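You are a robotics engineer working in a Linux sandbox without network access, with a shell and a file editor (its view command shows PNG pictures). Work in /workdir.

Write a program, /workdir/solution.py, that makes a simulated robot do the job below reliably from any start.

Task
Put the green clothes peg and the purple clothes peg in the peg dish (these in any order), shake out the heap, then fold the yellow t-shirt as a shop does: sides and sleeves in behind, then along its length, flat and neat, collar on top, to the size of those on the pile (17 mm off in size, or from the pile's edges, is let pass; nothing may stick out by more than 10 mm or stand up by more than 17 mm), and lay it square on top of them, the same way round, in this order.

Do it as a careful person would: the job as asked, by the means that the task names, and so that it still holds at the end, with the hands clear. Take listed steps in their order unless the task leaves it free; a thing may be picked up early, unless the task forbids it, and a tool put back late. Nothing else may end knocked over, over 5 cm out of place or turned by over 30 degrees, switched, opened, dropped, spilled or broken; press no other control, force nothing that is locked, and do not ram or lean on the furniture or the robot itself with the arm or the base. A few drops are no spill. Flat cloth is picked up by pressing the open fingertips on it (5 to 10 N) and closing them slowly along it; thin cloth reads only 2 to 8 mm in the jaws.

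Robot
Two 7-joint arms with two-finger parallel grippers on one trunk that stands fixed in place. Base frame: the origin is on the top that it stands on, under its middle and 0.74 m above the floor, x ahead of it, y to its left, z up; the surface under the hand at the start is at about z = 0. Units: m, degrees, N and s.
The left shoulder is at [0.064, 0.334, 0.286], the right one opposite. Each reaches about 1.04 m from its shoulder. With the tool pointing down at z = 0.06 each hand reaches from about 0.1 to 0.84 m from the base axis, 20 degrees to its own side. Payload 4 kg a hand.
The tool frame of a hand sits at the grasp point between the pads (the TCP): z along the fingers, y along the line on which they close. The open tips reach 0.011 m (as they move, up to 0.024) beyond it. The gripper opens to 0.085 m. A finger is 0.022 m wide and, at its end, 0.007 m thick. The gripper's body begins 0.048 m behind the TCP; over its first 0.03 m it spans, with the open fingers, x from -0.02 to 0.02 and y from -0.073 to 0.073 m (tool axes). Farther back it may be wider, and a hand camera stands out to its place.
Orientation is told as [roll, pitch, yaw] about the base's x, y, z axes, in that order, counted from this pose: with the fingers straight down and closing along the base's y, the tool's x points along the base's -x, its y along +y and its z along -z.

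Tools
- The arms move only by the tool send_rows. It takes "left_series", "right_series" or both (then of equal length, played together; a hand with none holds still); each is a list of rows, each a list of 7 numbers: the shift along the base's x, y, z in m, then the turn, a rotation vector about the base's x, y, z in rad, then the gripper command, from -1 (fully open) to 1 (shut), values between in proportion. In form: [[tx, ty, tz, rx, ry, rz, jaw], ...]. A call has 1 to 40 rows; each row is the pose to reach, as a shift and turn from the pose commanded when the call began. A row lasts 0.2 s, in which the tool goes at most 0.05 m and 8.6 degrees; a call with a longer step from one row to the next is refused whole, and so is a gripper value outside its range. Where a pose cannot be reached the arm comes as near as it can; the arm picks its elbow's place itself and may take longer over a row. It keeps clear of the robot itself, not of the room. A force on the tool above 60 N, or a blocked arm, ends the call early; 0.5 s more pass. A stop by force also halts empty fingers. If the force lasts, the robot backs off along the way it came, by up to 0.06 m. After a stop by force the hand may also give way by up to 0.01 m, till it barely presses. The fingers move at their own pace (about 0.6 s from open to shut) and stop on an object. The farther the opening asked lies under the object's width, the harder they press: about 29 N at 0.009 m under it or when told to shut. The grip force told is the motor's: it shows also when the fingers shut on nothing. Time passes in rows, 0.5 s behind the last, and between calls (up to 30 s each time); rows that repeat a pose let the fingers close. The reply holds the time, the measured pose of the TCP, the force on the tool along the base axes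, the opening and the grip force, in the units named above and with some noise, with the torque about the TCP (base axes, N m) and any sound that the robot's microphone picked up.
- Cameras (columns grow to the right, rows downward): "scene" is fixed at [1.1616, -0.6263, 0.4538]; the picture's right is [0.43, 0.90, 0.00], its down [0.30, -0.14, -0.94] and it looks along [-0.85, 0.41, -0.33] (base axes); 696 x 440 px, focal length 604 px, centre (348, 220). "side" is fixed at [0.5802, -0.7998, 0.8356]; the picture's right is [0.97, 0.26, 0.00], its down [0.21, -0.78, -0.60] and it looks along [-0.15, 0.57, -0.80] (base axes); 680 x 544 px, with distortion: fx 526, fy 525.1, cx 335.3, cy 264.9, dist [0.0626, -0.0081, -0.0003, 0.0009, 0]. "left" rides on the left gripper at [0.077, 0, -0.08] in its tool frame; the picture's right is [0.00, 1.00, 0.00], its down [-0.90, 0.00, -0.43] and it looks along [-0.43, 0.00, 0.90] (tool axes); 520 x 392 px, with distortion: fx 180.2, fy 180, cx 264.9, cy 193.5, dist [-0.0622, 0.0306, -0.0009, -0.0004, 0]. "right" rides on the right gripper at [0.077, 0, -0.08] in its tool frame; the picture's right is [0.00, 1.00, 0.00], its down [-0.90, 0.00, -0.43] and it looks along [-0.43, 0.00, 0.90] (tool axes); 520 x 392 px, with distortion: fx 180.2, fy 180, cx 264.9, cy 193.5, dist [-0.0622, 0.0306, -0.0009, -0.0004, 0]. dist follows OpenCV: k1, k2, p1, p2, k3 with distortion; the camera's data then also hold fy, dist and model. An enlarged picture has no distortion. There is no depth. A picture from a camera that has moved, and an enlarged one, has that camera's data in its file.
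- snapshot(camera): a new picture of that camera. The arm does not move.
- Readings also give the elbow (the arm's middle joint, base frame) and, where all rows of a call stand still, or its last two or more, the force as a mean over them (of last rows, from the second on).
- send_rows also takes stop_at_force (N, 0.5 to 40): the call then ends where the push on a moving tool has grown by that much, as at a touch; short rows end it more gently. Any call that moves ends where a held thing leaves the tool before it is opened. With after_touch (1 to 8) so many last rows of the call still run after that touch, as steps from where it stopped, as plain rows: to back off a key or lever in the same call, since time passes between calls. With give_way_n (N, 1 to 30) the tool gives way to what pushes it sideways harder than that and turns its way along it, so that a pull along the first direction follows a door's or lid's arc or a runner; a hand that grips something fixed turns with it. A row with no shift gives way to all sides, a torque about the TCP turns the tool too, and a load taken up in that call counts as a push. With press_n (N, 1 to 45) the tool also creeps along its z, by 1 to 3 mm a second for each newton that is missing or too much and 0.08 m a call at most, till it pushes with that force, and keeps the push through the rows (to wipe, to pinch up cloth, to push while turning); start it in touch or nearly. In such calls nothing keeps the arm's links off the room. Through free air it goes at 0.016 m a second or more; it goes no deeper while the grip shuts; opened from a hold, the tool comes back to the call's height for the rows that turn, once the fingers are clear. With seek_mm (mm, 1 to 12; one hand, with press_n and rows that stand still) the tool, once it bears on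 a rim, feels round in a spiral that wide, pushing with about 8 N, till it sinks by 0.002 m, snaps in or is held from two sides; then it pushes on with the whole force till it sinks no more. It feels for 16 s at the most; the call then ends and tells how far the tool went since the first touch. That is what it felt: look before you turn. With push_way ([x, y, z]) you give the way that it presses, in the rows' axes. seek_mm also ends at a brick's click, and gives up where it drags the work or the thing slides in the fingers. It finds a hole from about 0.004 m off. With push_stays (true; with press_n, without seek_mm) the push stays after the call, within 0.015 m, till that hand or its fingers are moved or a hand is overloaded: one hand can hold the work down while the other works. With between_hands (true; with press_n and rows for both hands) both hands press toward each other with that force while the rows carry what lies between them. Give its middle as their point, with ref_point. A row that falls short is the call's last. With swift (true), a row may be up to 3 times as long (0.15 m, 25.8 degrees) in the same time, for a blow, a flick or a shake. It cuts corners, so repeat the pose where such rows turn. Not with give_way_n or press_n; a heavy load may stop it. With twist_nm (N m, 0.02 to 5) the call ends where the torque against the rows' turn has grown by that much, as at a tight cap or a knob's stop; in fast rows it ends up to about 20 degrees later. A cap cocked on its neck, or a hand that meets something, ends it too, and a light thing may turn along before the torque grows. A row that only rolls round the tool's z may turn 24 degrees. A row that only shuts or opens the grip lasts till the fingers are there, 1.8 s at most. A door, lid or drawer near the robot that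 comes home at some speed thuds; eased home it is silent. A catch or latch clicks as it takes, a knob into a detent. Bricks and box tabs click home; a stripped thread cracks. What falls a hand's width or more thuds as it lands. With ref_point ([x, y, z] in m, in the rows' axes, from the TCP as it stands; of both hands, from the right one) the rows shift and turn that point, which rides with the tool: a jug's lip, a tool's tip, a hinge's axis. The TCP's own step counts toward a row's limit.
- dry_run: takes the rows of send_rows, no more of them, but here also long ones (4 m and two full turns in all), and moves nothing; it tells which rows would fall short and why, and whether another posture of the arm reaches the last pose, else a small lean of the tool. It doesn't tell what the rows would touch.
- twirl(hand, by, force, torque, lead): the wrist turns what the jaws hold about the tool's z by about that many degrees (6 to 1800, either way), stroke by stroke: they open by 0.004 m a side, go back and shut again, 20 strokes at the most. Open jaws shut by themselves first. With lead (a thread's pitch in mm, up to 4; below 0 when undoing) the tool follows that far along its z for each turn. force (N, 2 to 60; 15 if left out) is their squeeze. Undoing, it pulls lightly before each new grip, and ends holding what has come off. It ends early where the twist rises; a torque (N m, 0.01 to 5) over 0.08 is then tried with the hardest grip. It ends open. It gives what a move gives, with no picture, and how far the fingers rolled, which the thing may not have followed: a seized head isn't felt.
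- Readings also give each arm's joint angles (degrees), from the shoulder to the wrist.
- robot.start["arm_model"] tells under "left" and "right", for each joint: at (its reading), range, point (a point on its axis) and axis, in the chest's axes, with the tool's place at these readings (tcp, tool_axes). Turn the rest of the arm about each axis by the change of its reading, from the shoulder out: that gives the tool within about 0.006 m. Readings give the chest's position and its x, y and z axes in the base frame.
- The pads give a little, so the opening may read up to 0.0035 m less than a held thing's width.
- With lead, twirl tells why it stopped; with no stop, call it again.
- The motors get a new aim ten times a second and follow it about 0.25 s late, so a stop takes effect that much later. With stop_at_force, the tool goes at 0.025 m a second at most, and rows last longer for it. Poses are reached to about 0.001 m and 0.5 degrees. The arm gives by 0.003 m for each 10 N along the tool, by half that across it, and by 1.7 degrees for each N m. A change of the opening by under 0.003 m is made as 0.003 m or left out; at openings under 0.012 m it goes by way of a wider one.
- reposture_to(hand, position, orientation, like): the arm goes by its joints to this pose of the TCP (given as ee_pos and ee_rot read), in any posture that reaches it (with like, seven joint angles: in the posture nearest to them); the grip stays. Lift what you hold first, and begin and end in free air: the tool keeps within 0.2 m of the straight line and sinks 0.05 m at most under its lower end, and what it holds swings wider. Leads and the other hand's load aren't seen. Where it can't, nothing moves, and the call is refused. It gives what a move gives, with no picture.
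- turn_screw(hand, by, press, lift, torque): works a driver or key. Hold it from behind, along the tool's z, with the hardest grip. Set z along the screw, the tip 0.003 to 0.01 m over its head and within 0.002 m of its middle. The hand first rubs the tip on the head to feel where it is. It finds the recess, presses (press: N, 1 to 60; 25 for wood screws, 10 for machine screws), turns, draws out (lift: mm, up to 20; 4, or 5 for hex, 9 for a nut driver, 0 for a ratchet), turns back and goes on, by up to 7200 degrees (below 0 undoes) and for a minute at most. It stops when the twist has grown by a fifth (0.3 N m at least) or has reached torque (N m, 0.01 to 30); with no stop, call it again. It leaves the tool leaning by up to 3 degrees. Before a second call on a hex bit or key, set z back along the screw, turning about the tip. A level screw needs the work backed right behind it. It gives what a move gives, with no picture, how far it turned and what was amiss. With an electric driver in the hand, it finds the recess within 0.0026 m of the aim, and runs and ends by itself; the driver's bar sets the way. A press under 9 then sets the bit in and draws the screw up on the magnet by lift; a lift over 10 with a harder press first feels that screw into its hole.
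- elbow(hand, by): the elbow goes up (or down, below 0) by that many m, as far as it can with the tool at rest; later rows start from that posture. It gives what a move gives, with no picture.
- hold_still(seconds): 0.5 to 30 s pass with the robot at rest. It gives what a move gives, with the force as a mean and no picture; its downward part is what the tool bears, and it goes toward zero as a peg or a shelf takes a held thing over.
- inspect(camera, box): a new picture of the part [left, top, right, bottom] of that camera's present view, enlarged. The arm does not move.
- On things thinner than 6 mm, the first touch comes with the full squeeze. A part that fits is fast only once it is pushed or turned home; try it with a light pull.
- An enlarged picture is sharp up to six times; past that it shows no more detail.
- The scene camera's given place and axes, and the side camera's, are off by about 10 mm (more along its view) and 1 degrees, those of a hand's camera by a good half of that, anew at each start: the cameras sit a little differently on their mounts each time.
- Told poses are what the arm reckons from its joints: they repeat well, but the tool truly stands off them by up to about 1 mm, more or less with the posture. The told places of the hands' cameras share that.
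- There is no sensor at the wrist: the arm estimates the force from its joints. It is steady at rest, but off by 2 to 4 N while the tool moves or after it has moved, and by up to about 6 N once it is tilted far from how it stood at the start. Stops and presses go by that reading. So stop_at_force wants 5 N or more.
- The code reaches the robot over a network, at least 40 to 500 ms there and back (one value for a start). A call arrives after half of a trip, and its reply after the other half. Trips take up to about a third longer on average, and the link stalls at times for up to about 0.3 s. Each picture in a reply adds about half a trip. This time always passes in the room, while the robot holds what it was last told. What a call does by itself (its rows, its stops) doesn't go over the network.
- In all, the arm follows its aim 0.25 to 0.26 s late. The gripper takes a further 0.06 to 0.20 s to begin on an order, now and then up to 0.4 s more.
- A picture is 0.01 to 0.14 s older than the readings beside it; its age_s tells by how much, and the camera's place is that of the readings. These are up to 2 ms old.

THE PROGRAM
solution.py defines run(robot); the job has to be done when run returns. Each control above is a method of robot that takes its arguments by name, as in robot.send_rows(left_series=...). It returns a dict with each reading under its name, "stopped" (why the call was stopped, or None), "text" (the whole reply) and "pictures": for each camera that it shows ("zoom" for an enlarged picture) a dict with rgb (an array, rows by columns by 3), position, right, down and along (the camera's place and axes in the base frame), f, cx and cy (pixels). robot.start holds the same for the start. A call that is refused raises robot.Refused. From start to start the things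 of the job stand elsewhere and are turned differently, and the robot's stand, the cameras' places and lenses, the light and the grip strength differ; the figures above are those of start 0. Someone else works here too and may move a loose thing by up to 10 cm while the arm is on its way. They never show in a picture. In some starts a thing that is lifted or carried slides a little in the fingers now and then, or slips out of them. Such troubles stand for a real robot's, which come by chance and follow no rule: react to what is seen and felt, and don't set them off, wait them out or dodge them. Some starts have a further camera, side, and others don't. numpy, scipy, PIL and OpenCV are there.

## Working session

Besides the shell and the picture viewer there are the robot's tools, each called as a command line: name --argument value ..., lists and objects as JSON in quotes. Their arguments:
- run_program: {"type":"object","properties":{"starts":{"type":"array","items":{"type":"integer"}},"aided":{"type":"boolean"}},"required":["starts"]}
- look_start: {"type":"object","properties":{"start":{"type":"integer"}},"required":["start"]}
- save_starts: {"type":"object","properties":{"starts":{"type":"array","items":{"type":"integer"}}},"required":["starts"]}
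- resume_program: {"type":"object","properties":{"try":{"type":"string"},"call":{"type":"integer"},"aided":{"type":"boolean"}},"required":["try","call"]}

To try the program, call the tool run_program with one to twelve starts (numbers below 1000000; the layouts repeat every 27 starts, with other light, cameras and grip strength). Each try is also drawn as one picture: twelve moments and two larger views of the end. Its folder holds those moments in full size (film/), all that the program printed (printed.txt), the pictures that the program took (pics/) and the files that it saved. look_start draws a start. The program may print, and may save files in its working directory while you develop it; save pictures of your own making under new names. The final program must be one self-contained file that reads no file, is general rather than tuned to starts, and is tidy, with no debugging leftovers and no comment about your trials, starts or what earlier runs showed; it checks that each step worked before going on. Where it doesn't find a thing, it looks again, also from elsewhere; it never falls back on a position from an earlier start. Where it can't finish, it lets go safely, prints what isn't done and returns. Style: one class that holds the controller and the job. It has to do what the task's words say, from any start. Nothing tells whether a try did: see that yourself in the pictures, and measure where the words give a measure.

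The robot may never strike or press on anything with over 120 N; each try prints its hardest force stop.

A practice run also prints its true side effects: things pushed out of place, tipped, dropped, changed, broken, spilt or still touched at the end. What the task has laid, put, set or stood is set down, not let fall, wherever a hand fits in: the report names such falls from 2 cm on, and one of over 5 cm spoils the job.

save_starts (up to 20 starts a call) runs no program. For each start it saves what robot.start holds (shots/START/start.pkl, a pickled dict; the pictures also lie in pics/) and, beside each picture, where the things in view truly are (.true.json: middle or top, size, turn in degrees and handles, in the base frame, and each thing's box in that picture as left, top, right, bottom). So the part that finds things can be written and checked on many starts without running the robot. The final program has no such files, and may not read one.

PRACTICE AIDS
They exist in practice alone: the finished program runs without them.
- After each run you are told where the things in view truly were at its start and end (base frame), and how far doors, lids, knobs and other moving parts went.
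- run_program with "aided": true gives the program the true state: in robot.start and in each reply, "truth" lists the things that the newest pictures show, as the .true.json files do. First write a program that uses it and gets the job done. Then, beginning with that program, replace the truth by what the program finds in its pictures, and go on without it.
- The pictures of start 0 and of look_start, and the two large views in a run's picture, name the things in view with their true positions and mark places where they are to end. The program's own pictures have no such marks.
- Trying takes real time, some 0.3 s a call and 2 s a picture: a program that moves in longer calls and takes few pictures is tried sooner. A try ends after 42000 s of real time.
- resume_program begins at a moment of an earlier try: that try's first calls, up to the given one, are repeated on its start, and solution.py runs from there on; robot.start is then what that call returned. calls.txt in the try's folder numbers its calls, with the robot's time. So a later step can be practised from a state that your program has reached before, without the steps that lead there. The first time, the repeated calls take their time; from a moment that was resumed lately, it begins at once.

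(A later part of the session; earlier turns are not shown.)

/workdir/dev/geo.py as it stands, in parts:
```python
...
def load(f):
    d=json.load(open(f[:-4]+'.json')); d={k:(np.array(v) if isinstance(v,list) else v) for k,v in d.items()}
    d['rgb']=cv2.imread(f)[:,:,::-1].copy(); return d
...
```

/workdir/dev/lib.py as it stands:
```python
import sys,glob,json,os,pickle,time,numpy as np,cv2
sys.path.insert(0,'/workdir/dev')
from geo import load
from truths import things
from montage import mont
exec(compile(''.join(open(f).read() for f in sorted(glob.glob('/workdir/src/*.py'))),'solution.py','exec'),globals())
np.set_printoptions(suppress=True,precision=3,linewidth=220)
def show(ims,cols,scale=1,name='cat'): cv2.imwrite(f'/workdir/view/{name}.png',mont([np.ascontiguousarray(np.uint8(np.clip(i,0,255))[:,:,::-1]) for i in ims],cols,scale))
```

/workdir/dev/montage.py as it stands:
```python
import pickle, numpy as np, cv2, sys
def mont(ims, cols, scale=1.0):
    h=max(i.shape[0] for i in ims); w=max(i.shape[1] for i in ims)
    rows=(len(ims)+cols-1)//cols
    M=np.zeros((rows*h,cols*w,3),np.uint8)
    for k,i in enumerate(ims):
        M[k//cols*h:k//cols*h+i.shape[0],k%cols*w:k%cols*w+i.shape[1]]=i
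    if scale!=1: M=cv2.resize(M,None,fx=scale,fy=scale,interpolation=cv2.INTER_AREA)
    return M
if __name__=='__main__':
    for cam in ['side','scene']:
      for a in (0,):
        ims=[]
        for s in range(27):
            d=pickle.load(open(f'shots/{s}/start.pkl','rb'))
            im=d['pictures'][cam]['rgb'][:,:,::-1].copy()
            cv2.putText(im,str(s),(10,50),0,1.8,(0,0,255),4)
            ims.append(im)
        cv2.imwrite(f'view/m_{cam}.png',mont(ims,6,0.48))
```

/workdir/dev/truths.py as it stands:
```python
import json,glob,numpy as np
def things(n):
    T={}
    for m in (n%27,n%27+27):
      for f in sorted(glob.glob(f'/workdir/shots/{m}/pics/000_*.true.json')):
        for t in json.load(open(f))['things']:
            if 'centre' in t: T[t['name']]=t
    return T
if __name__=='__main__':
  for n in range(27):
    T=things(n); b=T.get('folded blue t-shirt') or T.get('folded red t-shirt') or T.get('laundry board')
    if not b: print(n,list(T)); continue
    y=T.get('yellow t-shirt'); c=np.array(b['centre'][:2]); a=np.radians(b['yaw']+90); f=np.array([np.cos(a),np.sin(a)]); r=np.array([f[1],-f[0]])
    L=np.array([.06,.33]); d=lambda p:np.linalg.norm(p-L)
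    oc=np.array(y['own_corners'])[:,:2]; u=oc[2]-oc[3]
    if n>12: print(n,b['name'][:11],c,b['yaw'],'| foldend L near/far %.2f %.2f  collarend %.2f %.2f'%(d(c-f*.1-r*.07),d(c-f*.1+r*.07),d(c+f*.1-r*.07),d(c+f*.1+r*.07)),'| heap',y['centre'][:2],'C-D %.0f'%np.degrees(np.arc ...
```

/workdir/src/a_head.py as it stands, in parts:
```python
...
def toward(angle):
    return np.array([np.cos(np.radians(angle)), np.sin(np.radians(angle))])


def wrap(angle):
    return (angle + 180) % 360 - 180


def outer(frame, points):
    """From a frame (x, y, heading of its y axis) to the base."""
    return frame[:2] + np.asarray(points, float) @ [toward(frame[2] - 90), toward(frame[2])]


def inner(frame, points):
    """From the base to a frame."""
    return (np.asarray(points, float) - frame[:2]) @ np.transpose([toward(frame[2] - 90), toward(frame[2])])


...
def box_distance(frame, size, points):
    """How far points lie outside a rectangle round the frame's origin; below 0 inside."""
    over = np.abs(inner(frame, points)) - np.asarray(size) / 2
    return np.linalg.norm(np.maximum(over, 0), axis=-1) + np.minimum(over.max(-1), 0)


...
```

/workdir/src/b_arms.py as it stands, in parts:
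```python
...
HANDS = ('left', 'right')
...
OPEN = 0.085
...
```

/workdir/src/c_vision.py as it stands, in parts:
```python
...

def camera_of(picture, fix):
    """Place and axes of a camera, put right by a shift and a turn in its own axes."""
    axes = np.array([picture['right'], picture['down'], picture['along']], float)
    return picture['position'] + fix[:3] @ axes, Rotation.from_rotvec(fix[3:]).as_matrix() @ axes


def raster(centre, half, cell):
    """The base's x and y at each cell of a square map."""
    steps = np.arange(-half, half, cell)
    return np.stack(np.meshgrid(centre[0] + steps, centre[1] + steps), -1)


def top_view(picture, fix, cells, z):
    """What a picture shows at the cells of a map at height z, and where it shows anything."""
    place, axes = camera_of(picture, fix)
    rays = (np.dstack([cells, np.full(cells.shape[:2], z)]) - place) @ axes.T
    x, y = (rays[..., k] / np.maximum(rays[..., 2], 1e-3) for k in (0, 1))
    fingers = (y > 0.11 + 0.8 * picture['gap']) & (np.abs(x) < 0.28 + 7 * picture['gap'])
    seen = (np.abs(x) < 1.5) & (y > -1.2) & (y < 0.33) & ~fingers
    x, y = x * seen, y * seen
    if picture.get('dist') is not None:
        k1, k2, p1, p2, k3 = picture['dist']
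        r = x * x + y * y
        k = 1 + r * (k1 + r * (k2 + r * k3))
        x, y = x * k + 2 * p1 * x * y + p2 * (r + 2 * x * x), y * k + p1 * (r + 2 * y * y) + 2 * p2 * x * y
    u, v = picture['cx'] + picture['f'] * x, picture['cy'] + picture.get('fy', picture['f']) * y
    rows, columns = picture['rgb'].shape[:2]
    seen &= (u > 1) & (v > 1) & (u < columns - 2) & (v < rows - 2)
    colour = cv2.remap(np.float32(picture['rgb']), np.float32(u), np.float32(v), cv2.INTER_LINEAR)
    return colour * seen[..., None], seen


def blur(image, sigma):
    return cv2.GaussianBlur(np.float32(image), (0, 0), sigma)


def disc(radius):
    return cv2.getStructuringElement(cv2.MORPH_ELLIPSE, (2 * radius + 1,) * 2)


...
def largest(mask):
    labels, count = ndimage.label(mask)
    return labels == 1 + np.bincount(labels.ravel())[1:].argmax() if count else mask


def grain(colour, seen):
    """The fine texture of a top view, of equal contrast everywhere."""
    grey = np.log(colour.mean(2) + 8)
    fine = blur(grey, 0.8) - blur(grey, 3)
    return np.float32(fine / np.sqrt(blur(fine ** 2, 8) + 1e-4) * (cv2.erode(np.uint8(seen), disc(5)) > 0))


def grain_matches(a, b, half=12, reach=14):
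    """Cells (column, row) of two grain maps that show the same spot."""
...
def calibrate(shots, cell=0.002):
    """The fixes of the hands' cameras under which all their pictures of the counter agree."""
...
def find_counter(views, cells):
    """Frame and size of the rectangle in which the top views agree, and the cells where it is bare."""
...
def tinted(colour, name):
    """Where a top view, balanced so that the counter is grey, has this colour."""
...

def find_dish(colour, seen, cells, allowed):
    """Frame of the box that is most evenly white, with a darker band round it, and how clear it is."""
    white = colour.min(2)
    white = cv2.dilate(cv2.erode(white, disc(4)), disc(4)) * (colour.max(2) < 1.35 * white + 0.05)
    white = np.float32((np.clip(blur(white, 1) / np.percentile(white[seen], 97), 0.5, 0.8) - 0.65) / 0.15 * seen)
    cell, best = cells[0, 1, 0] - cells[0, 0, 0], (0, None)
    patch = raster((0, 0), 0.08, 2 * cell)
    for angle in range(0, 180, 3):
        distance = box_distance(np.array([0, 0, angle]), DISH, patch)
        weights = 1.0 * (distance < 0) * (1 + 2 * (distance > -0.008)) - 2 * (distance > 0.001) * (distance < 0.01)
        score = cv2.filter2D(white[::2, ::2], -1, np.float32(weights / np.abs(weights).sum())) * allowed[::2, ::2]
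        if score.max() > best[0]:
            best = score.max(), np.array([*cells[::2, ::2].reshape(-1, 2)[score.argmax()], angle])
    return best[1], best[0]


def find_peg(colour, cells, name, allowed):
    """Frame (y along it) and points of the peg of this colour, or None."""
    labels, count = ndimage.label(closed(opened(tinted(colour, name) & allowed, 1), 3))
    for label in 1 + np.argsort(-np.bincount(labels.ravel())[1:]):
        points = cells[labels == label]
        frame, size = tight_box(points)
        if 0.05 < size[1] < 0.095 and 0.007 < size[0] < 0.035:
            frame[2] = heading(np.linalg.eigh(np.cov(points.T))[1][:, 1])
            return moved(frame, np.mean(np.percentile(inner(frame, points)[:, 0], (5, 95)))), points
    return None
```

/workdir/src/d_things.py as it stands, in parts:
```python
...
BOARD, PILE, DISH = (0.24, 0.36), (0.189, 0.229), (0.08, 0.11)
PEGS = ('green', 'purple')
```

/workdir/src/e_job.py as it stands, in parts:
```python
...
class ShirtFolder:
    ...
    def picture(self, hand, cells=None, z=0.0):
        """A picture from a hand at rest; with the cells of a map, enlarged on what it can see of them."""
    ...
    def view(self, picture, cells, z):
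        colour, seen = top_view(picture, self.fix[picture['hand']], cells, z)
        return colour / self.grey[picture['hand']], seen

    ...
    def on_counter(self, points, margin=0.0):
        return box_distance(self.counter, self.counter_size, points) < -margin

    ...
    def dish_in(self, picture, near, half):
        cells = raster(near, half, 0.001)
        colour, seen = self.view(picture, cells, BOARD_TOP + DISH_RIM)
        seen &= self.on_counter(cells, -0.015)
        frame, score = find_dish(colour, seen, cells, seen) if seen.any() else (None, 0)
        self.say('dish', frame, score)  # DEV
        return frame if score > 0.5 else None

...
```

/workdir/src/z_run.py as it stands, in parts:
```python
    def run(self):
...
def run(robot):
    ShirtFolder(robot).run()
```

run_program --starts '[0,4,7,20]' --aided true

```text
start 0: the program crashed; ended at 313 s after 220 calls; force stops 0; side effects: none; picture: runs/011_start0/film.png
truly, at the start (base frame, m): green clothes peg middle [0.28, -0.494, 0.021], turned -51.0 degrees; peg dish top [0.375, -0.613, 0.016], turned 129.0 degrees; purple clothes peg middle [0.311, -0.533, 0.021], turned -51.0 degrees; yellow t-shirt middle [0.709, -0.103, 0.032], its own corners (two of the hem, then the upper outer ends) [[0.66, -0.165, 0.001], [0.702, -0.106, 0.001], [0.816, -0.132, 0.001], [0.615, -0.093, 0.001]], the middle of its top edge [0.782, -0.056, 0.005], 20% lying open; folded blue t-shirt middle [0.482, -0.457, 0.043], turned -51.0 degrees; folded red t-shirt middle [0.49, -0.455, 0.022], turned -52.0 degrees; laundry board middle [0.441, -0.487, 0.006], turned -51.0 degrees; peg dish middle [0.375, -0.613, 0.027], turned -51.0 degrees
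truly, at the end (base frame, m): green clothes peg middle [0.282, -0.494, 0.021], turned -59.0 degrees; peg dish top [0.375, -0.613, 0.016], turned 129.0 degrees; purple clothes peg middle [0.311, -0.533, 0.021], turned -51.0 degrees; yellow t-shirt middle [0.709, -0.103, 0.032], its own corners (two of the hem, then the upper outer ends) [[0.66, -0.165, 0.001], [0.702, -0.106, 0.001], [0.816, -0.132, 0.001], [0.615, -0.093, 0.001]], the middle of its top edge [0.782, -0.056, 0.005], 20% lying open; peg dish middle [0.375, -0.613, 0.027], turned -51.0 degrees; laundry board middle [0.441, -0.487, 0.006], turned -51.0 degrees; folded blue t-shirt middle [0.482, -0.457, 0.043], turned -51.0 degrees; folded red t-shirt middle [0.49, -0.455, 0.022], turned -52.0 degrees
Traceback (most recent call last):
  File "solution.py", line 739, in run
    ShirtFolder(robot).run()
    ~~~~~~~~~~~~~~~~~~~~~~^^
  File "solution.py", line 733, in run
    self.tidy_pegs()
    ~~~~~~~~~~~~~~^^
  File "solution.py", line 711, in tidy_pegs
    raise RuntimeError('the pegs are not both in the dish')
RuntimeError: the pegs are not both in the dish

start 4: the program crashed; ended at 73 s after 48 calls; force stops 0; side effects: none; picture: runs/011_start4/film.png
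truly, at the start (base frame, m): green clothes peg middle [0.551, 0.18, 0.021], turned 44.0 degrees; peg dish top [0.662, 0.253, 0.016], turned 43.0 degrees; purple clothes peg middle [0.587, 0.215, 0.021], turned 44.0 degrees; yellow t-shirt middle [0.213, 0.629, 0.032], its own corners (two of the hem, then the upper outer ends) [[0.256, 0.563, 0.001], [0.214, 0.622, 0.001], [0.274, 0.721, 0.001], [0.174, 0.543, 0.001]], the middle of its top edge [0.191, 0.714, 0.005], 21% lying open; folded blue t-shirt middle [0.494, 0.378, 0.043], turned 45.0 degrees; folded red t-shirt middle [0.488, 0.382, 0.022], turned 44.0 degrees; laundry board middle [0.528, 0.339, 0.006], turned 44.0 degrees; peg dish middle [0.662, 0.253, 0.027], turned -137.0 degrees
truly, at the end (base frame, m): green clothes peg middle [0.551, 0.18, 0.021], turned 44.0 degrees; peg dish top [0.662, 0.253, 0.016], turned 43.0 degrees; purple clothes peg middle [0.587, 0.215, 0.021], turned 44.0 degrees; yellow t-shirt middle [0.213, 0.629, 0.032], its own corners (two of the hem, then the upper outer ends) [[0.256, 0.563, 0.001], [0.214, 0.622, 0.001], [0.274, 0.721, 0.001], [0.174, 0.543, 0.001]], the middle of its top edge [0.191, 0.714, 0.005], 21% lying open
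Traceback (most recent call last):
  File "solution.py", line 739, in run
    ShirtFolder(robot).run()
    ~~~~~~~~~~~~~~~~~~~~~~^^
  File "solution.py", line 733, in run
    self.tidy_pegs()
    ~~~~~~~~~~~~~~^^
  File "solution.py", line 702, in tidy_pegs
    picture = self.find_the_dish()
  File "solution.py", line 629, in find_the_dish
    raise RuntimeError('the peg dish is not to be found')
RuntimeError: the peg dish is not to be found

start 7: the program crashed; ended at 99 s after 70 calls; force stops 0; side effects: none; picture: runs/011_start7/film.png
truly, at the start (base frame, m): green clothes peg middle [0.285, -0.321, 0.018], turned 142.0 degrees; peg dish top [0.458, -0.322, 0.016], turned 176.0 degrees; purple clothes peg middle [0.356, -0.314, 0.021], turned -4.0 degrees; yellow t-shirt middle [0.302, 0.253, 0.032], its own corners (two of the hem, then the upper outer ends) [[0.296, 0.174, 0.001], [0.298, 0.247, 0.001], [0.407, 0.288, 0.001], [0.218, 0.21, 0.001]], the middle of its top edge [0.337, 0.333, 0.005], 21% lying open; folded blue t-shirt middle [0.417, -0.137, 0.043], turned -4.0 degrees; peg dish middle [0.458, -0.322, 0.027], turned -4.0 degrees; laundry board middle [0.411, -0.188, 0.006], turned -4.0 degrees; folded red t-shirt middle [0.42, -0.13, 0.022], turned -5.0 degrees
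truly, at the end (base frame, m): green clothes peg middle [0.461, -0.305, 0.022], turned 65.0 degrees; peg dish top [0.458, -0.318, 0.016], turned 174.0 degrees; purple clothes peg middle [0.356, -0.314, 0.021], turned -4.0 degrees; yellow t-shirt middle [0.302, 0.253, 0.032], its own corners (two of the hem, then the upper outer ends) [[0.296, 0.174, 0.001], [0.298, 0.247, 0.001], [0.407, 0.288, 0.001], [0.218, 0.21, 0.001]], the middle of its top edge [0.337, 0.333, 0.005], 21% lying open
Traceback (most recent call last):
  File "solution.py", line 739, in run
    ShirtFolder(robot).run()
    ~~~~~~~~~~~~~~~~~~~~~~^^
  File "solution.py", line 733, in run
    self.tidy_pegs()
    ~~~~~~~~~~~~~~^^
  File "solution.py", line 702, in tidy_pegs
    picture = self.find_the_dish()
  File "solution.py", line 629, in find_the_dish
    raise RuntimeError('the peg dish is not to be found')
RuntimeError: the peg dish is not to be found

start 20: the program crashed; ended at 336 s after 220 calls; force stops 0; side effects: none; picture: runs/011_start20/film.png
truly, at the start (base frame, m): green clothes peg middle [0.097, -0.642, 0.018], turned -66.0 degrees; peg dish top [0.212, -0.704, 0.016], turned 144.0 degrees; purple clothes peg middle [0.154, -0.649, 0.018], turned 129.0 degrees; yellow t-shirt middle [0.544, -0.288, 0.032], its own corners (two of the hem, then the upper outer ends) [[0.49, -0.346, 0.001], [0.537, -0.29, 0.001], [0.648, -0.327, 0.001], [0.452, -0.269, 0.001]], the middle of its top edge [0.622, -0.248, 0.005], 21% lying open; folded blue t-shirt middle [0.275, -0.525, 0.043], turned -35.0 degrees; folded red t-shirt middle [0.275, -0.513, 0.022], turned -37.0 degrees; laundry board middle [0.243, -0.566, 0.006], turned -36.0 degrees; peg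 dish middle [0.212, -0.704, 0.027], turned -36.0 degrees
truly, at the end (base frame, m): green clothes peg middle [0.103, -0.65, 0.018], turned -62.0 degrees; peg dish top [0.212, -0.704, 0.016], turned 144.0 degrees; purple clothes peg middle [0.154, -0.649, 0.018], turned 129.0 degrees; yellow t-shirt middle [0.544, -0.288, 0.032], its own corners (two of the hem, then the upper outer ends) [[0.49, -0.346, 0.001], [0.537, -0.29, 0.001], [0.648, -0.327, 0.001], [0.452, -0.269, 0.001]], the middle of its top edge [0.622, -0.248, 0.005], 21% lying open; peg dish middle [0.212, -0.704, 0.027], turned -36.0 degrees; laundry board middle [0.243, -0.566, 0.006], turned -36.0 degrees; folded blue t-shirt middle [0.275, -0.525, 0.043], turned -35.0 degrees; folded red t-shirt middle [0.275, -0.513, 0.022], turned -37.0 degrees
Traceback (most recent call last):
  File "solution.py", line 739, in run
    ShirtFolder(robot).run()
    ~~~~~~~~~~~~~~~~~~~~~~^^
  File "solution.py", line 733, in run
    self.tidy_pegs()
    ~~~~~~~~~~~~~~^^
  File "solution.py", line 711, in tidy_pegs
    raise RuntimeError('the pegs are not both in the dish')
RuntimeError: the pegs are not both in the dish
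```

```bash
cd /workdir; cut -c1-330 runs/011_start0/log.txt | sed -n '8,34p'; echo; grep -v ' go ' runs/011_start4/log.txt | cut -c1-250; echo;  grep -v ' go ' runs/011_start7/log.txt | cut -c1-200 | tail -n +4; ls runs/011_start4/pics | grep png | tr '\n' ' '
```

```text
[118s t=49.4] calibrated 2365 0.00042954938446915225 {'left': array([ 0.0023,  0.0026, -0.0132,  0.0065,  0.0016,  0.0007]), 'right': array([ 0.0029,  0.0036,  0.0037,  0.0003, -0.0032, -0.0039])}
[126s t=49.4] counter [  0.2636  -0.0603 134.5604] [0.813  1.2046] {'yellow': array([ 0.7003, -0.106 ]), 'blue': array([ 0.484, -0.45 ]), 'green': array([ 0.279, -0.492]), 'purple': array([ 0.3102, -0.53  ])} {'left': array([105.3477, 109.1582, 102.8965], dtype=float32), 'right': array([126.7773, 129.0078, 119.9766], dtype=float
[142s t=58.4]    go 5 l [0.42, 0.32, 0.42, 10.0, 16.0, 210.0, 0.085] F[-0.1, 0.0, -0.4] g0.0852 r [0.429, -0.417, 0.382, 6.871, -4.097, 149.195, 0.085] F[-0.4, 1.1, 1.9] g0.0852
[148s t=59.5] pile [ 0.4771 -0.4581 40.2263] [0.1833 0.2233] board [ 0.4296 -0.4977 39.8054]
[152s t=62.4]    go 8 l [0.42, 0.32, 0.42, 10.0, 16.0, 210.0, 0.085] F[0.1, 0.0, -0.4] g0.0852 r [0.28, -0.546, 0.263, 7.166, -3.556, 153.608, 0.085] F[0.7, -0.8, 0.5] g0.0852
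[157s t=63.5] dish [  0.3714  -0.6125 129.    ] 0.7698859
[161s t=65.8]    go 6 l [0.42, 0.32, 0.42, 10.0, 16.0, 210.0, 0.085] F[-0.1, 0.0, -0.5] g0.0852 r [0.315, -0.583, 0.405, 7.114, -3.658, 152.786, 0.085] F[-1.2, 0.3, -0.9] g0.0852
[165s t=66.8] dish [  0.3714  -0.6145 129.    ] 0.7770488
[165s t=66.8] pegs {'green': array([   0.2765,   -0.4945, -141.6993]), 'purple': array([   0.3077,   -0.5328, -141.4258])} ['green', 'purple']
[165s t=66.8] put green
[172s t=70.5]    go 12 l [0.42, 0.32, 0.42, 10.0, 16.0, 210.0, 0.085] F[0.1, 0.0, -0.4] g0.0852 r [0.253, -0.513, 0.09, 0.0, 0.0, 218.301, 0.04] F[-0.3, -0.8, 1.2] g0.0403
[180s t=73.1]    put_peg 1 r [0.278, -0.494, 0.065, 0.0, 0.0, 218.011, 0.036] F[-1.8, -0.6, 2.6] g0.0365
[185s t=75.7]    put_peg 2 r [0.278, -0.494, 0.015, 0.0, 0.0, 218.011, 0.036] F[-1.7, 0.0, 2.1] g0.0365
[189s t=77.3]    put_peg 3 r [0.278, -0.494, 0.015, 0.0, 0.0, 218.011, 0.0] F[-0.9, -0.3, 0.7] g0.012
[192s t=78.3]    put_peg 2 r [0.278, -0.494, 0.054, 0.0, 0.0, 218.011, 0.0] F[-1.7, -0.2, -0.4] g0.012
[200s t=81.3]    lower_peg 12 r [0.357, -0.575, 0.062, 0.0, 0.0, 129.0, 0.0] F[-1.5, 0.7, 1.6] g0.012
[205s t=82.4] dish [  0.3714  -0.6125 129.    ] 0.43282342
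[214s t=85.8]    put_peg 13 r [0.278, -0.494, 0.054, 0.0, 0.0, 218.011, 0.0] F[1.2, -1.9, 0.4] g0.012
[220s t=88.0]    put_peg 1 r [0.278, -0.494, 0.015, 0.0, 0.0, 218.011, 0.0] F[-0.6, 0.5, 1.8] g0.012
[224s t=89.1]    put_peg 3 r [0.278, -0.494, 0.015, 0.0, 0.0, 218.011, 0.023] F[0.0, 0.4, 2.0] g0.0228
[226s t=90.3]    put_peg 3 r [0.278, -0.494, 0.075, 0.0, 0.0, 218.011, 0.023] F[-1.4, -2.0, -0.5] g0.0228
[230s t=92.3]    go 7 l [0.42, 0.32, 0.42, 10.0, 16.0, 210.0, 0.085] F[0.0, -0.1, -0.2] g0.0852 r [0.318, -0.649, 0.191, 6.741, 4.308, 212.585, 0.085] F[-1.1, -1.2, 0.3] g0.0852
[235s t=93.4] dish [  0.3734  -0.6145 129.    ] 0.6590808
[235s t=93.4] pegs {'green': array([   0.278 ,   -0.4946, -142.9361]), 'purple': array([   0.3091,   -0.5335, -141.0642])} ['green', 'purple']
[235s t=93.4] put green
[240s t=96.1]    go 7 l [0.42, 0.32, 0.42, 10.0, 16.0, 210.0, 0.085] F[0.0, -0.1, -0.2] g0.0852 r [0.254, -0.513, 0.09, 0.0, 0.0, 217.064, 0.04] F[1.0, -0.6, 2.7] g0.0403
[246s t=98.6]    put_peg 1 r [0.278, -0.494, 0.065, 0.0, 0.0, 217.058, 0.036] F[-1.8, -1.2, 2.5] g0.0365

[31s t=15.4] survey
[119s t=50.6] calibrated 1139 0.00030036192760776736 {'left': array([-0.0003,  0.0025,  0.0066, -0.0002, -0.0041,  0.0012]), 'right': array([ 0.0047,  0.007 , -0.0074,  0.0039, -0.0033,  0.0032])}
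[124s t=50.6] counter [ 0.222   0.1692 47.1976] [0.6861 1.1467] {'yellow': array([0.2245, 0.6104]), 'blue': array([0.4959, 0.3675]), 'green': array([0.5471, 0.1807]), 'purple': array([0.5834, 0.2151])} {'left': array([160.5   , 161.6641, 156.8359], d
[145s t=60.3] pile [  0.4928   0.3743 135.8729] [0.1813 0.2208] board [  0.5372   0.3308 135.3845]
[155s t=64.4] dish [ 0.6586  0.2505 45.    ] 0.50541997
[164s t=68.0] dish [ 0.4086  0.4985 45.    ] 0.6899239
[176s t=72.8] dish [ 0.6506  0.2605 42.    ] 0.7047938

[150s t=61.2] pile [ 0.4161 -0.1401 87.2944] [0.1832 0.2234] board [ 0.4121 -0.2009 86.6981]
[160s t=65.2] dish [  0.4572  -0.3247 177.    ] 0.8000096
[168s t=68.8] dish [  0.4572  -0.3227 174.    ] 0.7866051
[168s t=68.8] pegs {'green': array([  0.284 ,  -0.3214, 121.7705]), 'purple': array([ 0.3542, -0.3153, 85.6497])} ['green', 'purple']
[168s t=68.8] put green
[181s t=74.6]    put_peg 2 r [0.29, -0.331, 0.066, -6.318, 10.202, 121.435, 0.036] F[-3.3, 0.3, -0.8] g0.0356
[186s t=77.2]    put_peg 2 r [0.285, -0.322, 0.017, -6.318, 10.202, 121.435, 0.036] F[-2.3, 1.4, 1.5] g0.0356
[190s t=78.4]    put_peg 3 r [0.285, -0.322, 0.017, -6.318, 10.202, 121.435, 0.0] F[-2.1, -0.1, 1.1] g0.0176
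[193s t=79.4]    put_peg 2 r [0.285, -0.322, 0.054, -6.318, 10.202, 121.435, 0.0] F[-2.2, 0.5, -0.8] g0.0176
[199s t=81.6]    lower_peg 7 r [0.419, -0.305, 0.062, 0.0, 0.0, 174.0, 0.0] F[-3.2, -1.2, -0.4] g0.0176
[204s t=82.8] dish [  0.4572  -0.3247 177.    ] 0.5809998
[207s t=84.1]    lower_peg 2 r [0.459, -0.309, 0.054, 0.0, 0.0, 174.0, 0.0] F[-2.4, -2.9, 0.6] g0.0176
[213s t=86.2]    lower_peg 1 r [0.459, -0.309, 0.022, 0.0, 0.0, 174.0, 0.0] F[-0.3, 0.0, 1.0] g0.0176 SHORT stopped in row 1 (right hand): the force on the tool changed by as much as was asked; the co
[216s t=87.4]    put_peg 3 r [0.459, -0.309, 0.028, 0.33, 0.267, 174.001, 0.029] F[-1.0, -0.6, 1.8] g0.0284
[219s t=88.7]    put_peg 3 r [0.458, -0.309, 0.088, 0.33, 0.267, 174.001, 0.029] F[-3.7, 0.8, -0.4] g0.0284
[228s t=91.5] dish [  0.4572  -0.3207 174.    ] 0.3636592
[238s t=95.2] dish [  0.4572  -0.3207 174.    ] 0.44228783
[246s t=98.7] dish [  0.4572  -0.3207 174.    ] 0.43711644
000_left.png 000_right.png 000_scene.png 000_side.png 007_left.png 010_right.png 013_left.png 016_right.png 019_left.png 021_right.png 025_left.png 027_right.png 031_left.png 033_right.png 037_left.png 039_right.png 043_left.png 044_zoom.png 048_left.png 049_zoom.png 052_left.png 053_zoom.png 057_left.png 058_zoom.png 
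```

```bash
cd /workdir; cat >> dev/lib.py <<'E'
def pics(run,kind=None):
    out=[];hand=None
    for f in sorted(glob.glob(f'/workdir/runs/{run}/pics/*.png')):
        k=f[:-4].split('_')[-1]
        if k in HANDS: hand=k
        if k in HANDS+('zoom',) and not f.split('/')[-1].startswith('000') and (kind is None or (k=='zoom')==(kind=='zoom')): out.append((f,hand))
    return out
def shot(fh,gap=OPEN): return {**load(fh[0]),'hand':fh[1],'gap':gap}
def job(run,k=0):
    j=object.__new__(ShirtFolder); fs=sorted(glob.glob(f'/workdir/runs/{run}/state_*.pkl'),key=lambda f:float(f.split('_')[-1][:-4])); vars(j).update(pickle.load(open(fs[k],'rb'))); j.say=lambda *a:None; return j
E
python3 - <<'E'
import sys; sys.path.insert(0,'/workdir/dev')
from lib import *
ims=[]
for run in('011_start4','011_start7','011_start0'):
    z=pics(run,'zoom'); sel=z[1:4] if run[-1]=='4' else z[-3:] if run[-1]=='7' else z[2:4]
    ims+=[load(f)['rgb'] for f,h in sel]
    if run[-1]=='0': ims+=[load(f)['rgb'] for f,h in pics(run,'snap')[15:17]]
    if run[-1]=='4':
        j=job(run); cells=raster((0.35,0),0.85,0.002); views=[top_view(shot(p),j.fix[p[1]],cells,0) for p in pics(run,'snap')[:12]]
        fr,size,bare=find_counter(views,cells)
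        im=sum(v[0] for v in views)/np.maximum(sum(v[1] for v in views),1)[...,None]; im[bare,1]+=50; im[np.abs(box_distance(fr,size,cells))<0.003]=(255,0,0); ims.append(cv2.resize(im,(400,400)))
show(ims,4,0.85)
E
```

```text
(no output)
```

View /workdir/view/cat.png

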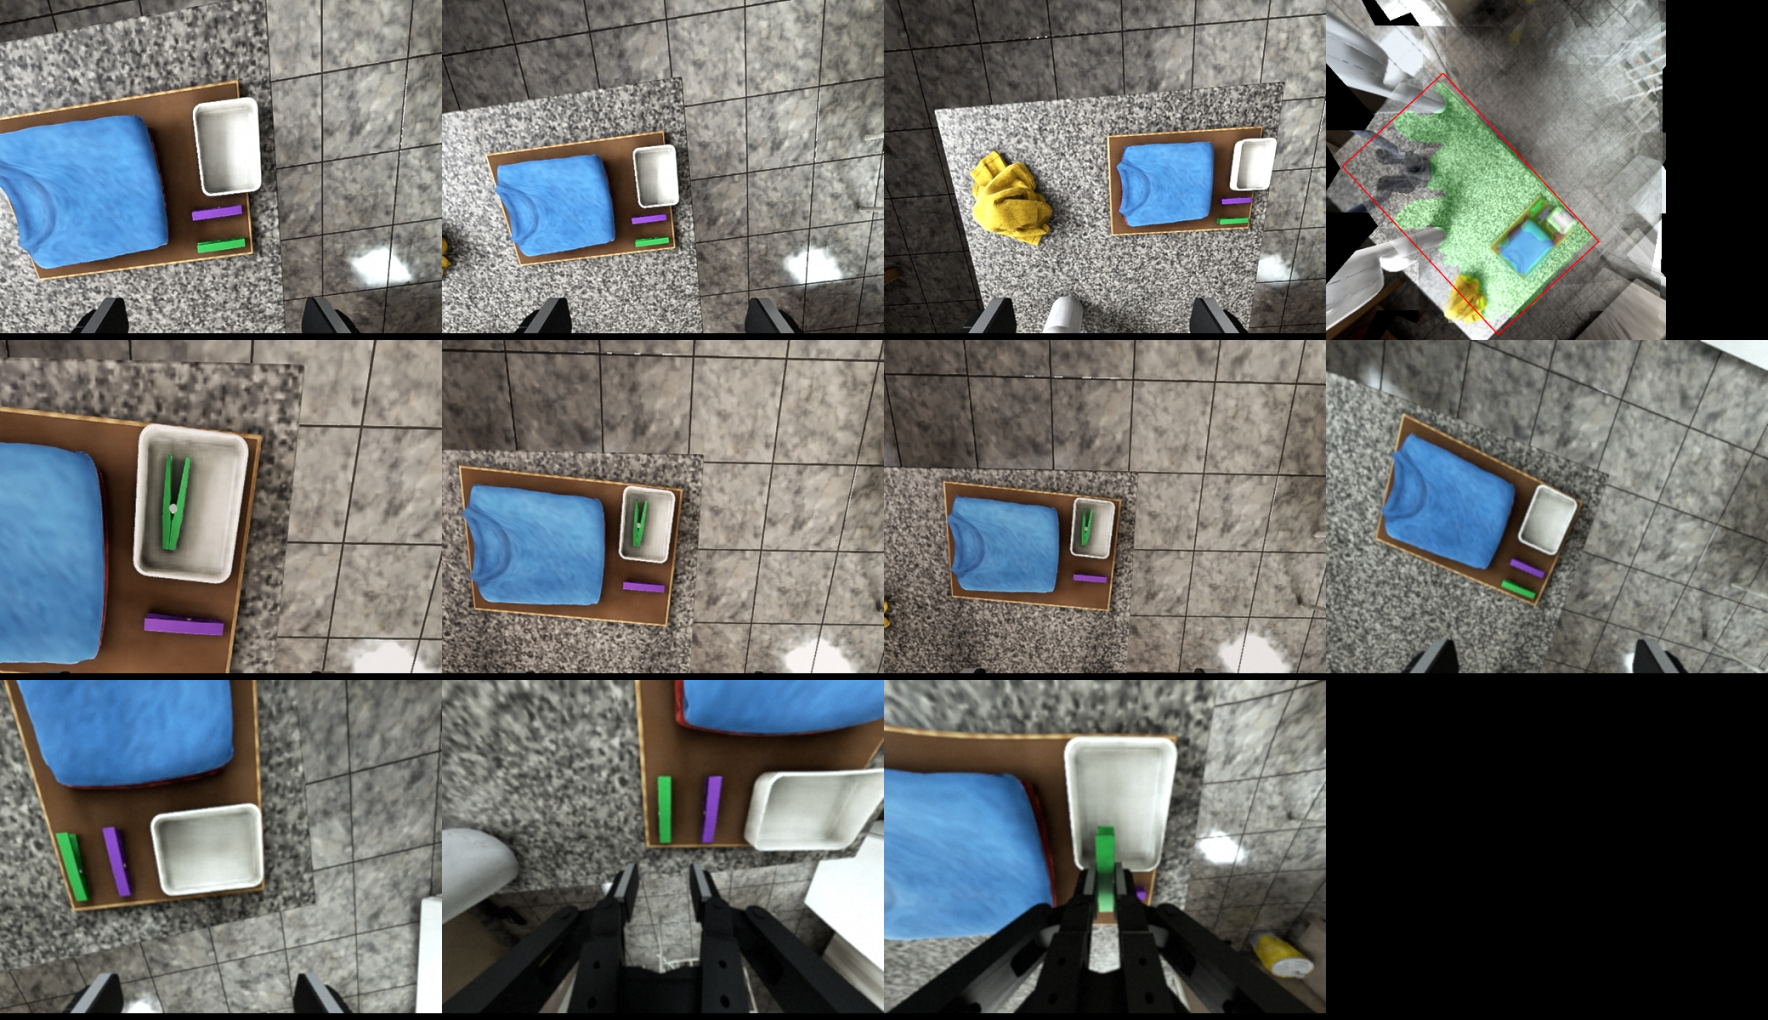

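```bash
cd /workdir; python3 - <<'E'
s=open('src/c_vision.py').read()
s=s.replace("u, v = picture['cx'] + picture['f'] * x, picture['cy'] + picture.get('fy', picture['f']) * y","u, v = picture['cx'] - HALF + picture['f'] * x, picture['cy'] - HALF + picture.get('fy', picture['f']) * y")
s=s.replace("def camera_of","HALF=0.5\ndef camera_of")
open('src/c_vision.py','w').write(s)
E
cat > /tmp/t4.py <<'E'
import sys; sys.path.insert(0,'/workdir/dev')
import lib
from lib import *
for s in (0,4,7,20):
  run=f'011_start{s}'; j=job(run); T=things(s); P=pics(run,'snap')[:12]
  for H in (0,0.5):
    lib.HALF=H
    j.fix,n,e=calibrate([(p[1],shot(p)) for p in P]); print(s,H,n,round(e*1000,2),[np.r_[v[:3]*1000,np.degrees(v[3:])].round(2) for v in j.fix.values()])
    for z in pics(run,'zoom')[:3]:
        out=[]
        for n in PEGS:
            t=T[n+' clothes peg']; cells=raster(t['centre'][:2],0.1,0.0005); col,seen=j.view(shot(z),cells,t['centre'][2]); m=largest(tinted(col,n))
            out.append((cells[m].mean(0)-t['centre'][:2])*1000 if m.any() else None)
        print('    ',z[1],out)
  # per pair offsets
  cells=raster((0.35,0),0.6,0.002); G=[grain(*top_view(shot(p),j.fix[p[1]],cells,0)) for p in P]; M=np.full((12,12,2),np.nan)
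  for a,b in itertools.permutations(range(12),2):
      m=grain_matches(G[a],G[b])
      if len(m)>8: M[a,b]=np.median(m[:,1]-m[:,0],0)*2
  print('   view offsets',np.nanmean(M,0).round(1).tolist())
E
python3 /tmp/t4.py 2>&1 | grep -v Warn
```

```text
  print('   view offsets',np.nanmean(M,0).round(1).tolist())
0 0 2354 0.43 [array([  2.36,   2.61, -13.18,   0.37,   0.09,   0.04]), array([ 2.91,  3.6 ,  3.73,  0.02, -0.18, -0.22])]
     right [array([-4.599,  0.515]), array([-4.603,  0.123])]
     right [array([-3.176,  1.217]), array([-2.724,  1.389])]
     right [array([-3.657,  1.021]), array([-3.146,  1.366])]
0 0.5 2341 0.39 [array([  1.48,   2.08, -12.99,   0.27,   0.14,   0.04]), array([ 2.11,  3.11,  4.19, -0.08, -0.12, -0.24])]
     right [array([-3.935,  0.851]), array([-3.973,  0.508])]
     right [array([-2.613,  1.393]), array([-2.195,  1.627])]
     right [array([-3.105,  1.122]), array([-2.597,  1.499])]
   view offsets [[0.1, 0.1], [-0.0, -0.4], [0.2, -0.3], [-0.3, 0.2], [0.3, 1.7], [0.1, 0.6], [0.6, -0.4], [-0.7, -0.5], [0.7, -0.2], [-0.2, -0.2], [-0.6, -0.1], [0.1, -0.4]]
4 0 1147 0.3 [array([-0.32,  2.5 ,  6.64, -0.01, -0.23,  0.07]), array([ 4.65,  6.96, -7.43,  0.22, -0.19,  0.18])]
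     left [array([-2.917, -1.489]), array([-2.911, -2.037])]
     left [array([-2.759, -2.064]), array([-3.568, -1.817])]
     left [array([-2.818, -1.389]), array([-3.743, -1.36 ])]
4 0.5 1137 0.22 [array([-0.89,  2.28,  6.86, -0.14, -0.15,  0.07]), array([ 3.7 ,  6.22, -6.76,  0.15, -0.13,  0.16])]
     left [array([-2.948, -0.852]), array([-2.918, -1.445])]
     left [array([-2.708, -1.475]), array([-3.516, -1.274])]
     left [array([-2.61 , -0.877]), array([-3.594, -0.849])]
   view offsets [[-0.2, 0.0], [-0.1, -0.1], [-0.2, -0.0], [0.0, 0.1], [0.4, -0.1], [0.7, -0.2], [-0.3, -0.0], [-0.1, 0.2], [-0.0, -0.1], [0.2, 0.1], [0.1, 0.1], [nan, nan]]
7 0 1085 0.26 [array([ 0.43,  4.92,  8.97, -0.39,  0.49,  0.68]), array([ 3.69,  1.94,  2.45,  0.4 , -0.3 ,  0.12])]
     right [array([-1.627, -3.016]), array([-1.359, -2.464])]
     right [array([-2.84 , -0.908]), array([-2.085, -0.712])]
     right [array([-3.031, -0.787]), array([-2.553, -0.383])]
7 0.5 1081 0.25 [array([-0.24,  4.73,  9.18, -0.53,  0.55,  0.69]), array([ 2.71,  1.12,  3.02,  0.34, -0.24,  0.09])]
     right [array([-0.998, -2.411]), array([-0.806, -1.953])]
     right [array([-2.024, -0.46 ]), array([-1.347, -0.298])]
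     right [array([-2.339, -0.427]), array([-1.927, -0.143])]
   view offsets [[-0.3, 0.2], [0.2, -0.0], [0.1, -0.1], [0.0, -0.2], [-0.6, 0.3], [0.0, -0.2], [0.1, 0.3], [0.3, -0.2], [0.1, 0.3], [-0.0, 0.1], [0.2, -0.3], [-0.2, 0.5]]
20 0 1425 0.35 [array([ 3.46,  2.34, -5.25, -0.01,  0.05,  0.61]), array([ 1.2 , -0.18, -9.15,  0.97, -0.07, -0.01])]
     right [array([-2.457, -1.279]), array([-1.672, -2.173])]
     right [array([-2.28,  0.13]), array([-1.493, -0.939])]
     right [array([-3.008, -0.692]), array([-1.651, -0.38 ])]
20 0.5 1431 0.26 [array([ 2.52,  2.26, -5.22, -0.16,  0.1 ,  0.61]), array([ 0.58, -0.5 , -8.64,  0.85,  0.02, -0.04])]
     right [array([-1.819, -0.722]), array([-1.123, -1.672])]
     right [array([-1.754,  0.312]), array([-1.022, -0.717])]
     right [array([-2.415, -0.506]), array([-1.072, -0.134])]
   view offsets [[0.2, -0.0], [-0.2, 0.1], [0.1, 0.2], [0.1, -0.2], [-0.5, -0.4], [0.1, -0.0], [-0.1, 0.3], [0.2, 0.1], [-0.3, -0.2], [0.3, -0.0], [nan, nan], [0.0, 0.0]]
```

```bash
cd /workdir; python3 - <<'E'
s=open('src/c_vision.py').read()
s=s.replace("HALF=0.5\n","").replace("- HALF +","- 0.5 +")
a=s.index('def find_dish'); b=s.index('def find_peg')
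s=s[:a]+'''def find_dish(colour, seen, cells):
    """Frame of the white rim that is brighter than its surroundings on all four sides, and how clearly (0 to 1)."""
    white = blur(np.log(colour.min(2) + 0.05), 0.7)
    weight = np.float32(seen & ~ndimage.binary_dilation(tinted(colour, 'green') | tinted(colour, 'purple'), iterations=2))
    along = np.linspace(-0.36, 0.36, 24)[:, None]
    sides = [(normal * DISH / 2 + along * normal[::-1] * DISH, normal) for normal in np.array([[1, 0], [-1, 0], [0, 1], [0, -1]])]
    bands = np.array([[edge + normal * out for out in (-0.002, 0.003, -0.01)] for edge, normal in sides])

    def clearness(frames):
        axes = np.stack([toward(frames[:, 2] - 90).T, toward(frames[:, 2]).T], 1)
        spots = np.float32((frames[:, None, :2] + bands.reshape(-1, 2) @ axes - cells[0, 0]) * 1000)
        value, known = (cv2.remap(image, spots, None, cv2.INTER_LINEAR).reshape(-1, *bands.shape[:3]) for image in (white, weight))
        known = known[:, :, 0] * known[:, :, 1]
        outside, inside = (((value[:, :, 0] - value[:, :, k]) * known).sum(-1) / (known.sum(-1) + 1) for k in (1, 2))
        rough = (np.abs(np.diff(value[:, :, 0])) * known[..., 1:] * known[..., :-1]).mean(-1)
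        return (np.minimum(outside - rough, 0.2) * 5 + 0.03 * outside + 0.2 * np.minimum(inside, 0.1)).mean(1)

    even = cv2.erode(np.where(weight > 0, white, 9).astype('f4'), disc(12)) > np.percentile(white[seen], 90) - 0.9
    places = cells[::3, ::3][(even & ndimage.binary_dilation(seen, iterations=8))[::3, ::3]]
    if not len(places):
        return None, 0
    tries = np.vstack([np.c_[places, np.full(len(places), angle)] for angle in range(0, 180, 5)])
    scores = np.concatenate([clearness(part) for part in np.array_split(tries, len(tries) // 5000 + 1)])
    tries = tries[np.argsort(-scores)[:20], None] + [*itertools.product(*[(-0.002, -0.001, 0, 0.001, 0.002)] * 2, range(-3, 4))]
    scores = clearness(tries.reshape(-1, 3))
    return tries.reshape(-1, 3)[scores.argmax()], scores.max()


'''+s[b:]
open('src/c_vision.py','w').write(s)
s=open('src/e_job.py').read()
s=s.replace("""        seen &= self.on_counter(cells, -0.015)
        frame, score = find_dish(colour, seen, cells, seen) if seen.any() else (None, 0)""","""        seen &= self.on_counter(cells, -0.03)
        frame, score = find_dish(colour, seen, cells) if seen.any() else (None, 0)""").replace("score > 0.5 else","score > 0.7 else")
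open('src/e_job.py','w').write(s)
E
cat > /tmp/t5.py <<'E'
import sys; sys.path.insert(0,'/workdir/dev')
from lib import *
ims=[]
for s in (0,4,7,20):
  run=f'011_start{s}'; j=job(run); T=things(s); P=pics(run,'snap')
  j.fix,n,e=calibrate([(p[1],shot(p)) for p in P[:12]]); d=T['peg dish']; df=np.array([*d['centre'][:2],d['yaw']])
  j.say=lambda _,f,sc:print('   ',None if f is None else (inner(df,f[:2])*1000).round(1),None if f is None else round(wrap(2*(f[2]-df[2]))/2,1),round(sc,2),end='')
  for z in pics(run,'zoom')[:7]+[p for p in P[12:20] if load(p[0])['position'][2]<0.18]:
      t=time.time(); j.dish_in(shot(z,OPEN if 'zoom' in z[0] else 0.015),df[:2]+0.01,0.2); print(' ',s,z[0][-13:],round(time.time()-t,1))
  print('neg',end=''); j.dish_in(shot(pics(run,'zoom')[0]),outer(j.board,(-0.1,0.15)),0.16); print()
  cells=raster((0.35,0),0.85,0.002); G=[grain(*top_view(shot(p),j.fix[p[1]],cells,0)) for p in P[:12]]
  ag=np.max([blur(a*b,6) for a,b in itertools.combinations(G,2)],0); ims.append(cv2.resize(np.dstack([ag>0.45,ag>0.3,ag>0.2])*255.,(425,425)))
show(ims,4)
E
python3 /tmp/t5.py
```

```text
    [ 1.1 -3.4] 0.0 1.05  0 /044_zoom.png 2.0
    [ 1.1 -3.4] 0.0 1.07  0 /049_zoom.png 1.4
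    [ 1.7 -2.7] -1.0 1.06  0 /053_zoom.png 2.3
    [ 0.9 -2. ] 0.0 1.07  0 /076_zoom.png 1.2
    [ 0.9 -2. ] -1.0 1.07  0 /097_zoom.png 1.1
    [ 0.9 -2. ] 0.0 1.07  0 /119_zoom.png 1.2
    [ 0.9 -2. ] 0.0 1.07  0 /139_zoom.png 1.2
    [ 1.2 22.2] -3.0 0.97  0 066_right.png 0.6
    [-3.1  2.5] -15.0 0.95  0 088_right.png 0.6
neg    [-242.1 -300.8] 86.0 0.7
    [5.6 3. ] 4.0 1.04  4 /044_zoom.png 1.5
    [1.3 2.9] 0.0 1.06  4 /049_zoom.png 1.6
    [1.3 2.9] 0.0 1.06  4 /053_zoom.png 2.0
    [7.7 2.4] -10.0 0.99  4 /058_zoom.png 2.3
neg    [441.6 193.6] 11.0 0.73
    [ 1.1 -0.9] 1.0 1.05  7 /044_zoom.png 1.8
    [ 1.1 -0.9] 1.0 1.06  7 /049_zoom.png 1.4
    [ 1.1 -0.9] 1.0 1.06  7 /053_zoom.png 1.6
    [-2.9 -1.3] 0.0 1.07  7 /075_zoom.png 0.7
    [-2.9 -1.3] -1.0 1.06  7 /080_zoom.png 1.7
    [-2.8 -2.3] -1.0 1.06  7 /084_zoom.png 1.8
    [ 0.8 25.2] -3.0 0.83  7 066_right.png 0.8
neg    [-281.  -226.5] 10.0 0.73
    [-2.2 -0.4] 0.0 1.04  20 /044_zoom.png 3.0
    [-0.8 -0.6] 0.0 1.06  20 /049_zoom.png 2.2
    [-0.2 -1.4] 0.0 1.05  20 /053_zoom.png 2.8
    [-1.4  0.2] 0.0 1.07  20 /076_zoom.png 1.7
    [-1.4  0.2] 0.0 1.07  20 /098_zoom.png 1.2
    [-1.4  0.2] 0.0 1.07  20 /119_zoom.png 1.4
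    [-1.4  0.2] 0.0 1.07  20 /140_zoom.png 1.5
    [-6.5  3.9] -14.0 0.97  20 066_right.png 1.0
    [-1.8 38.2] 0.0 0.83  20 088_right.png 0.9
neg    [-124.2 -233.4] -16.0 0.61
```

View /workdir/view/cat.png

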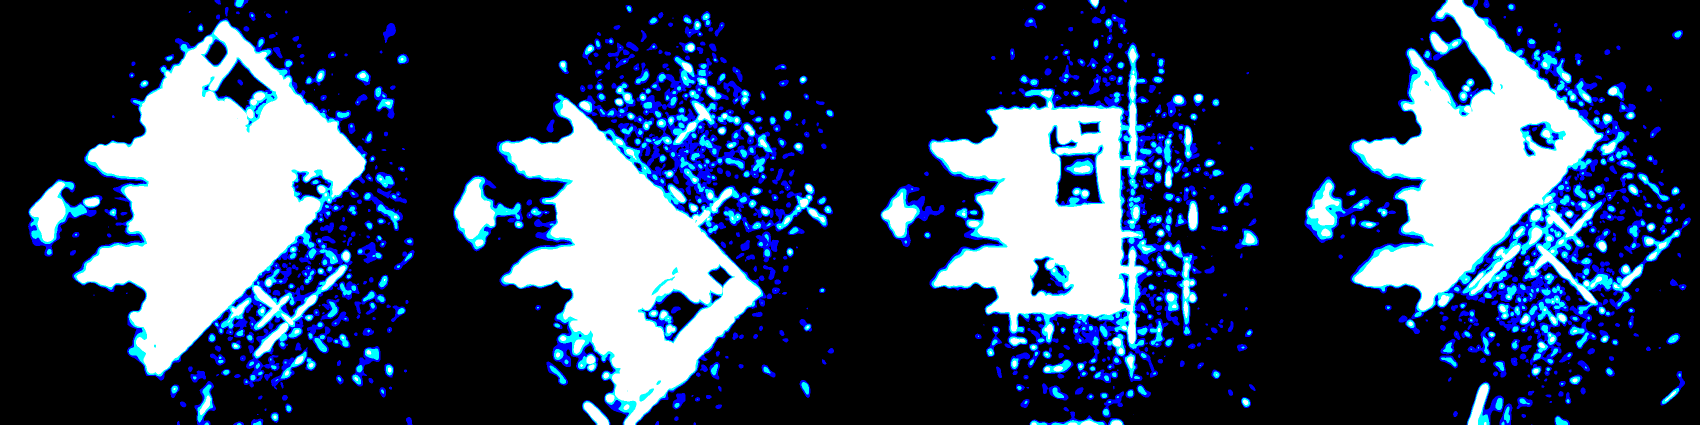

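```bash
cd /workdir; cat > /tmp/t5.py <<'E'
import sys; sys.path.insert(0,'/workdir/dev')
from lib import *
ims=[]
for s in (0,7,20):
  run=f'011_start{s}'; j=job(run); T=things(s); P=pics(run,'snap')
  j.fix,n,e=calibrate([(p[1],shot(p)) for p in P[:12]]); d=T['peg dish']; df=np.array([*d['centre'][:2],d['yaw']])
  for z,g in ((pics(run,'zoom')[3],OPEN),([p for p in P[12:20] if load(p[0])['position'][2]<0.18][0],0.015)):
    cells=outer(df,raster((0,0),0.075,0.0005)); im=j.view(shot(z,g),cells,0.042)[0]*130; im[np.abs(box_distance(df,DISH,cells))<0.0003]=(255,0,0); ims.append(im)
show(ims,6)
E
python3 /tmp/t5.py
```

```text
(no output)
```

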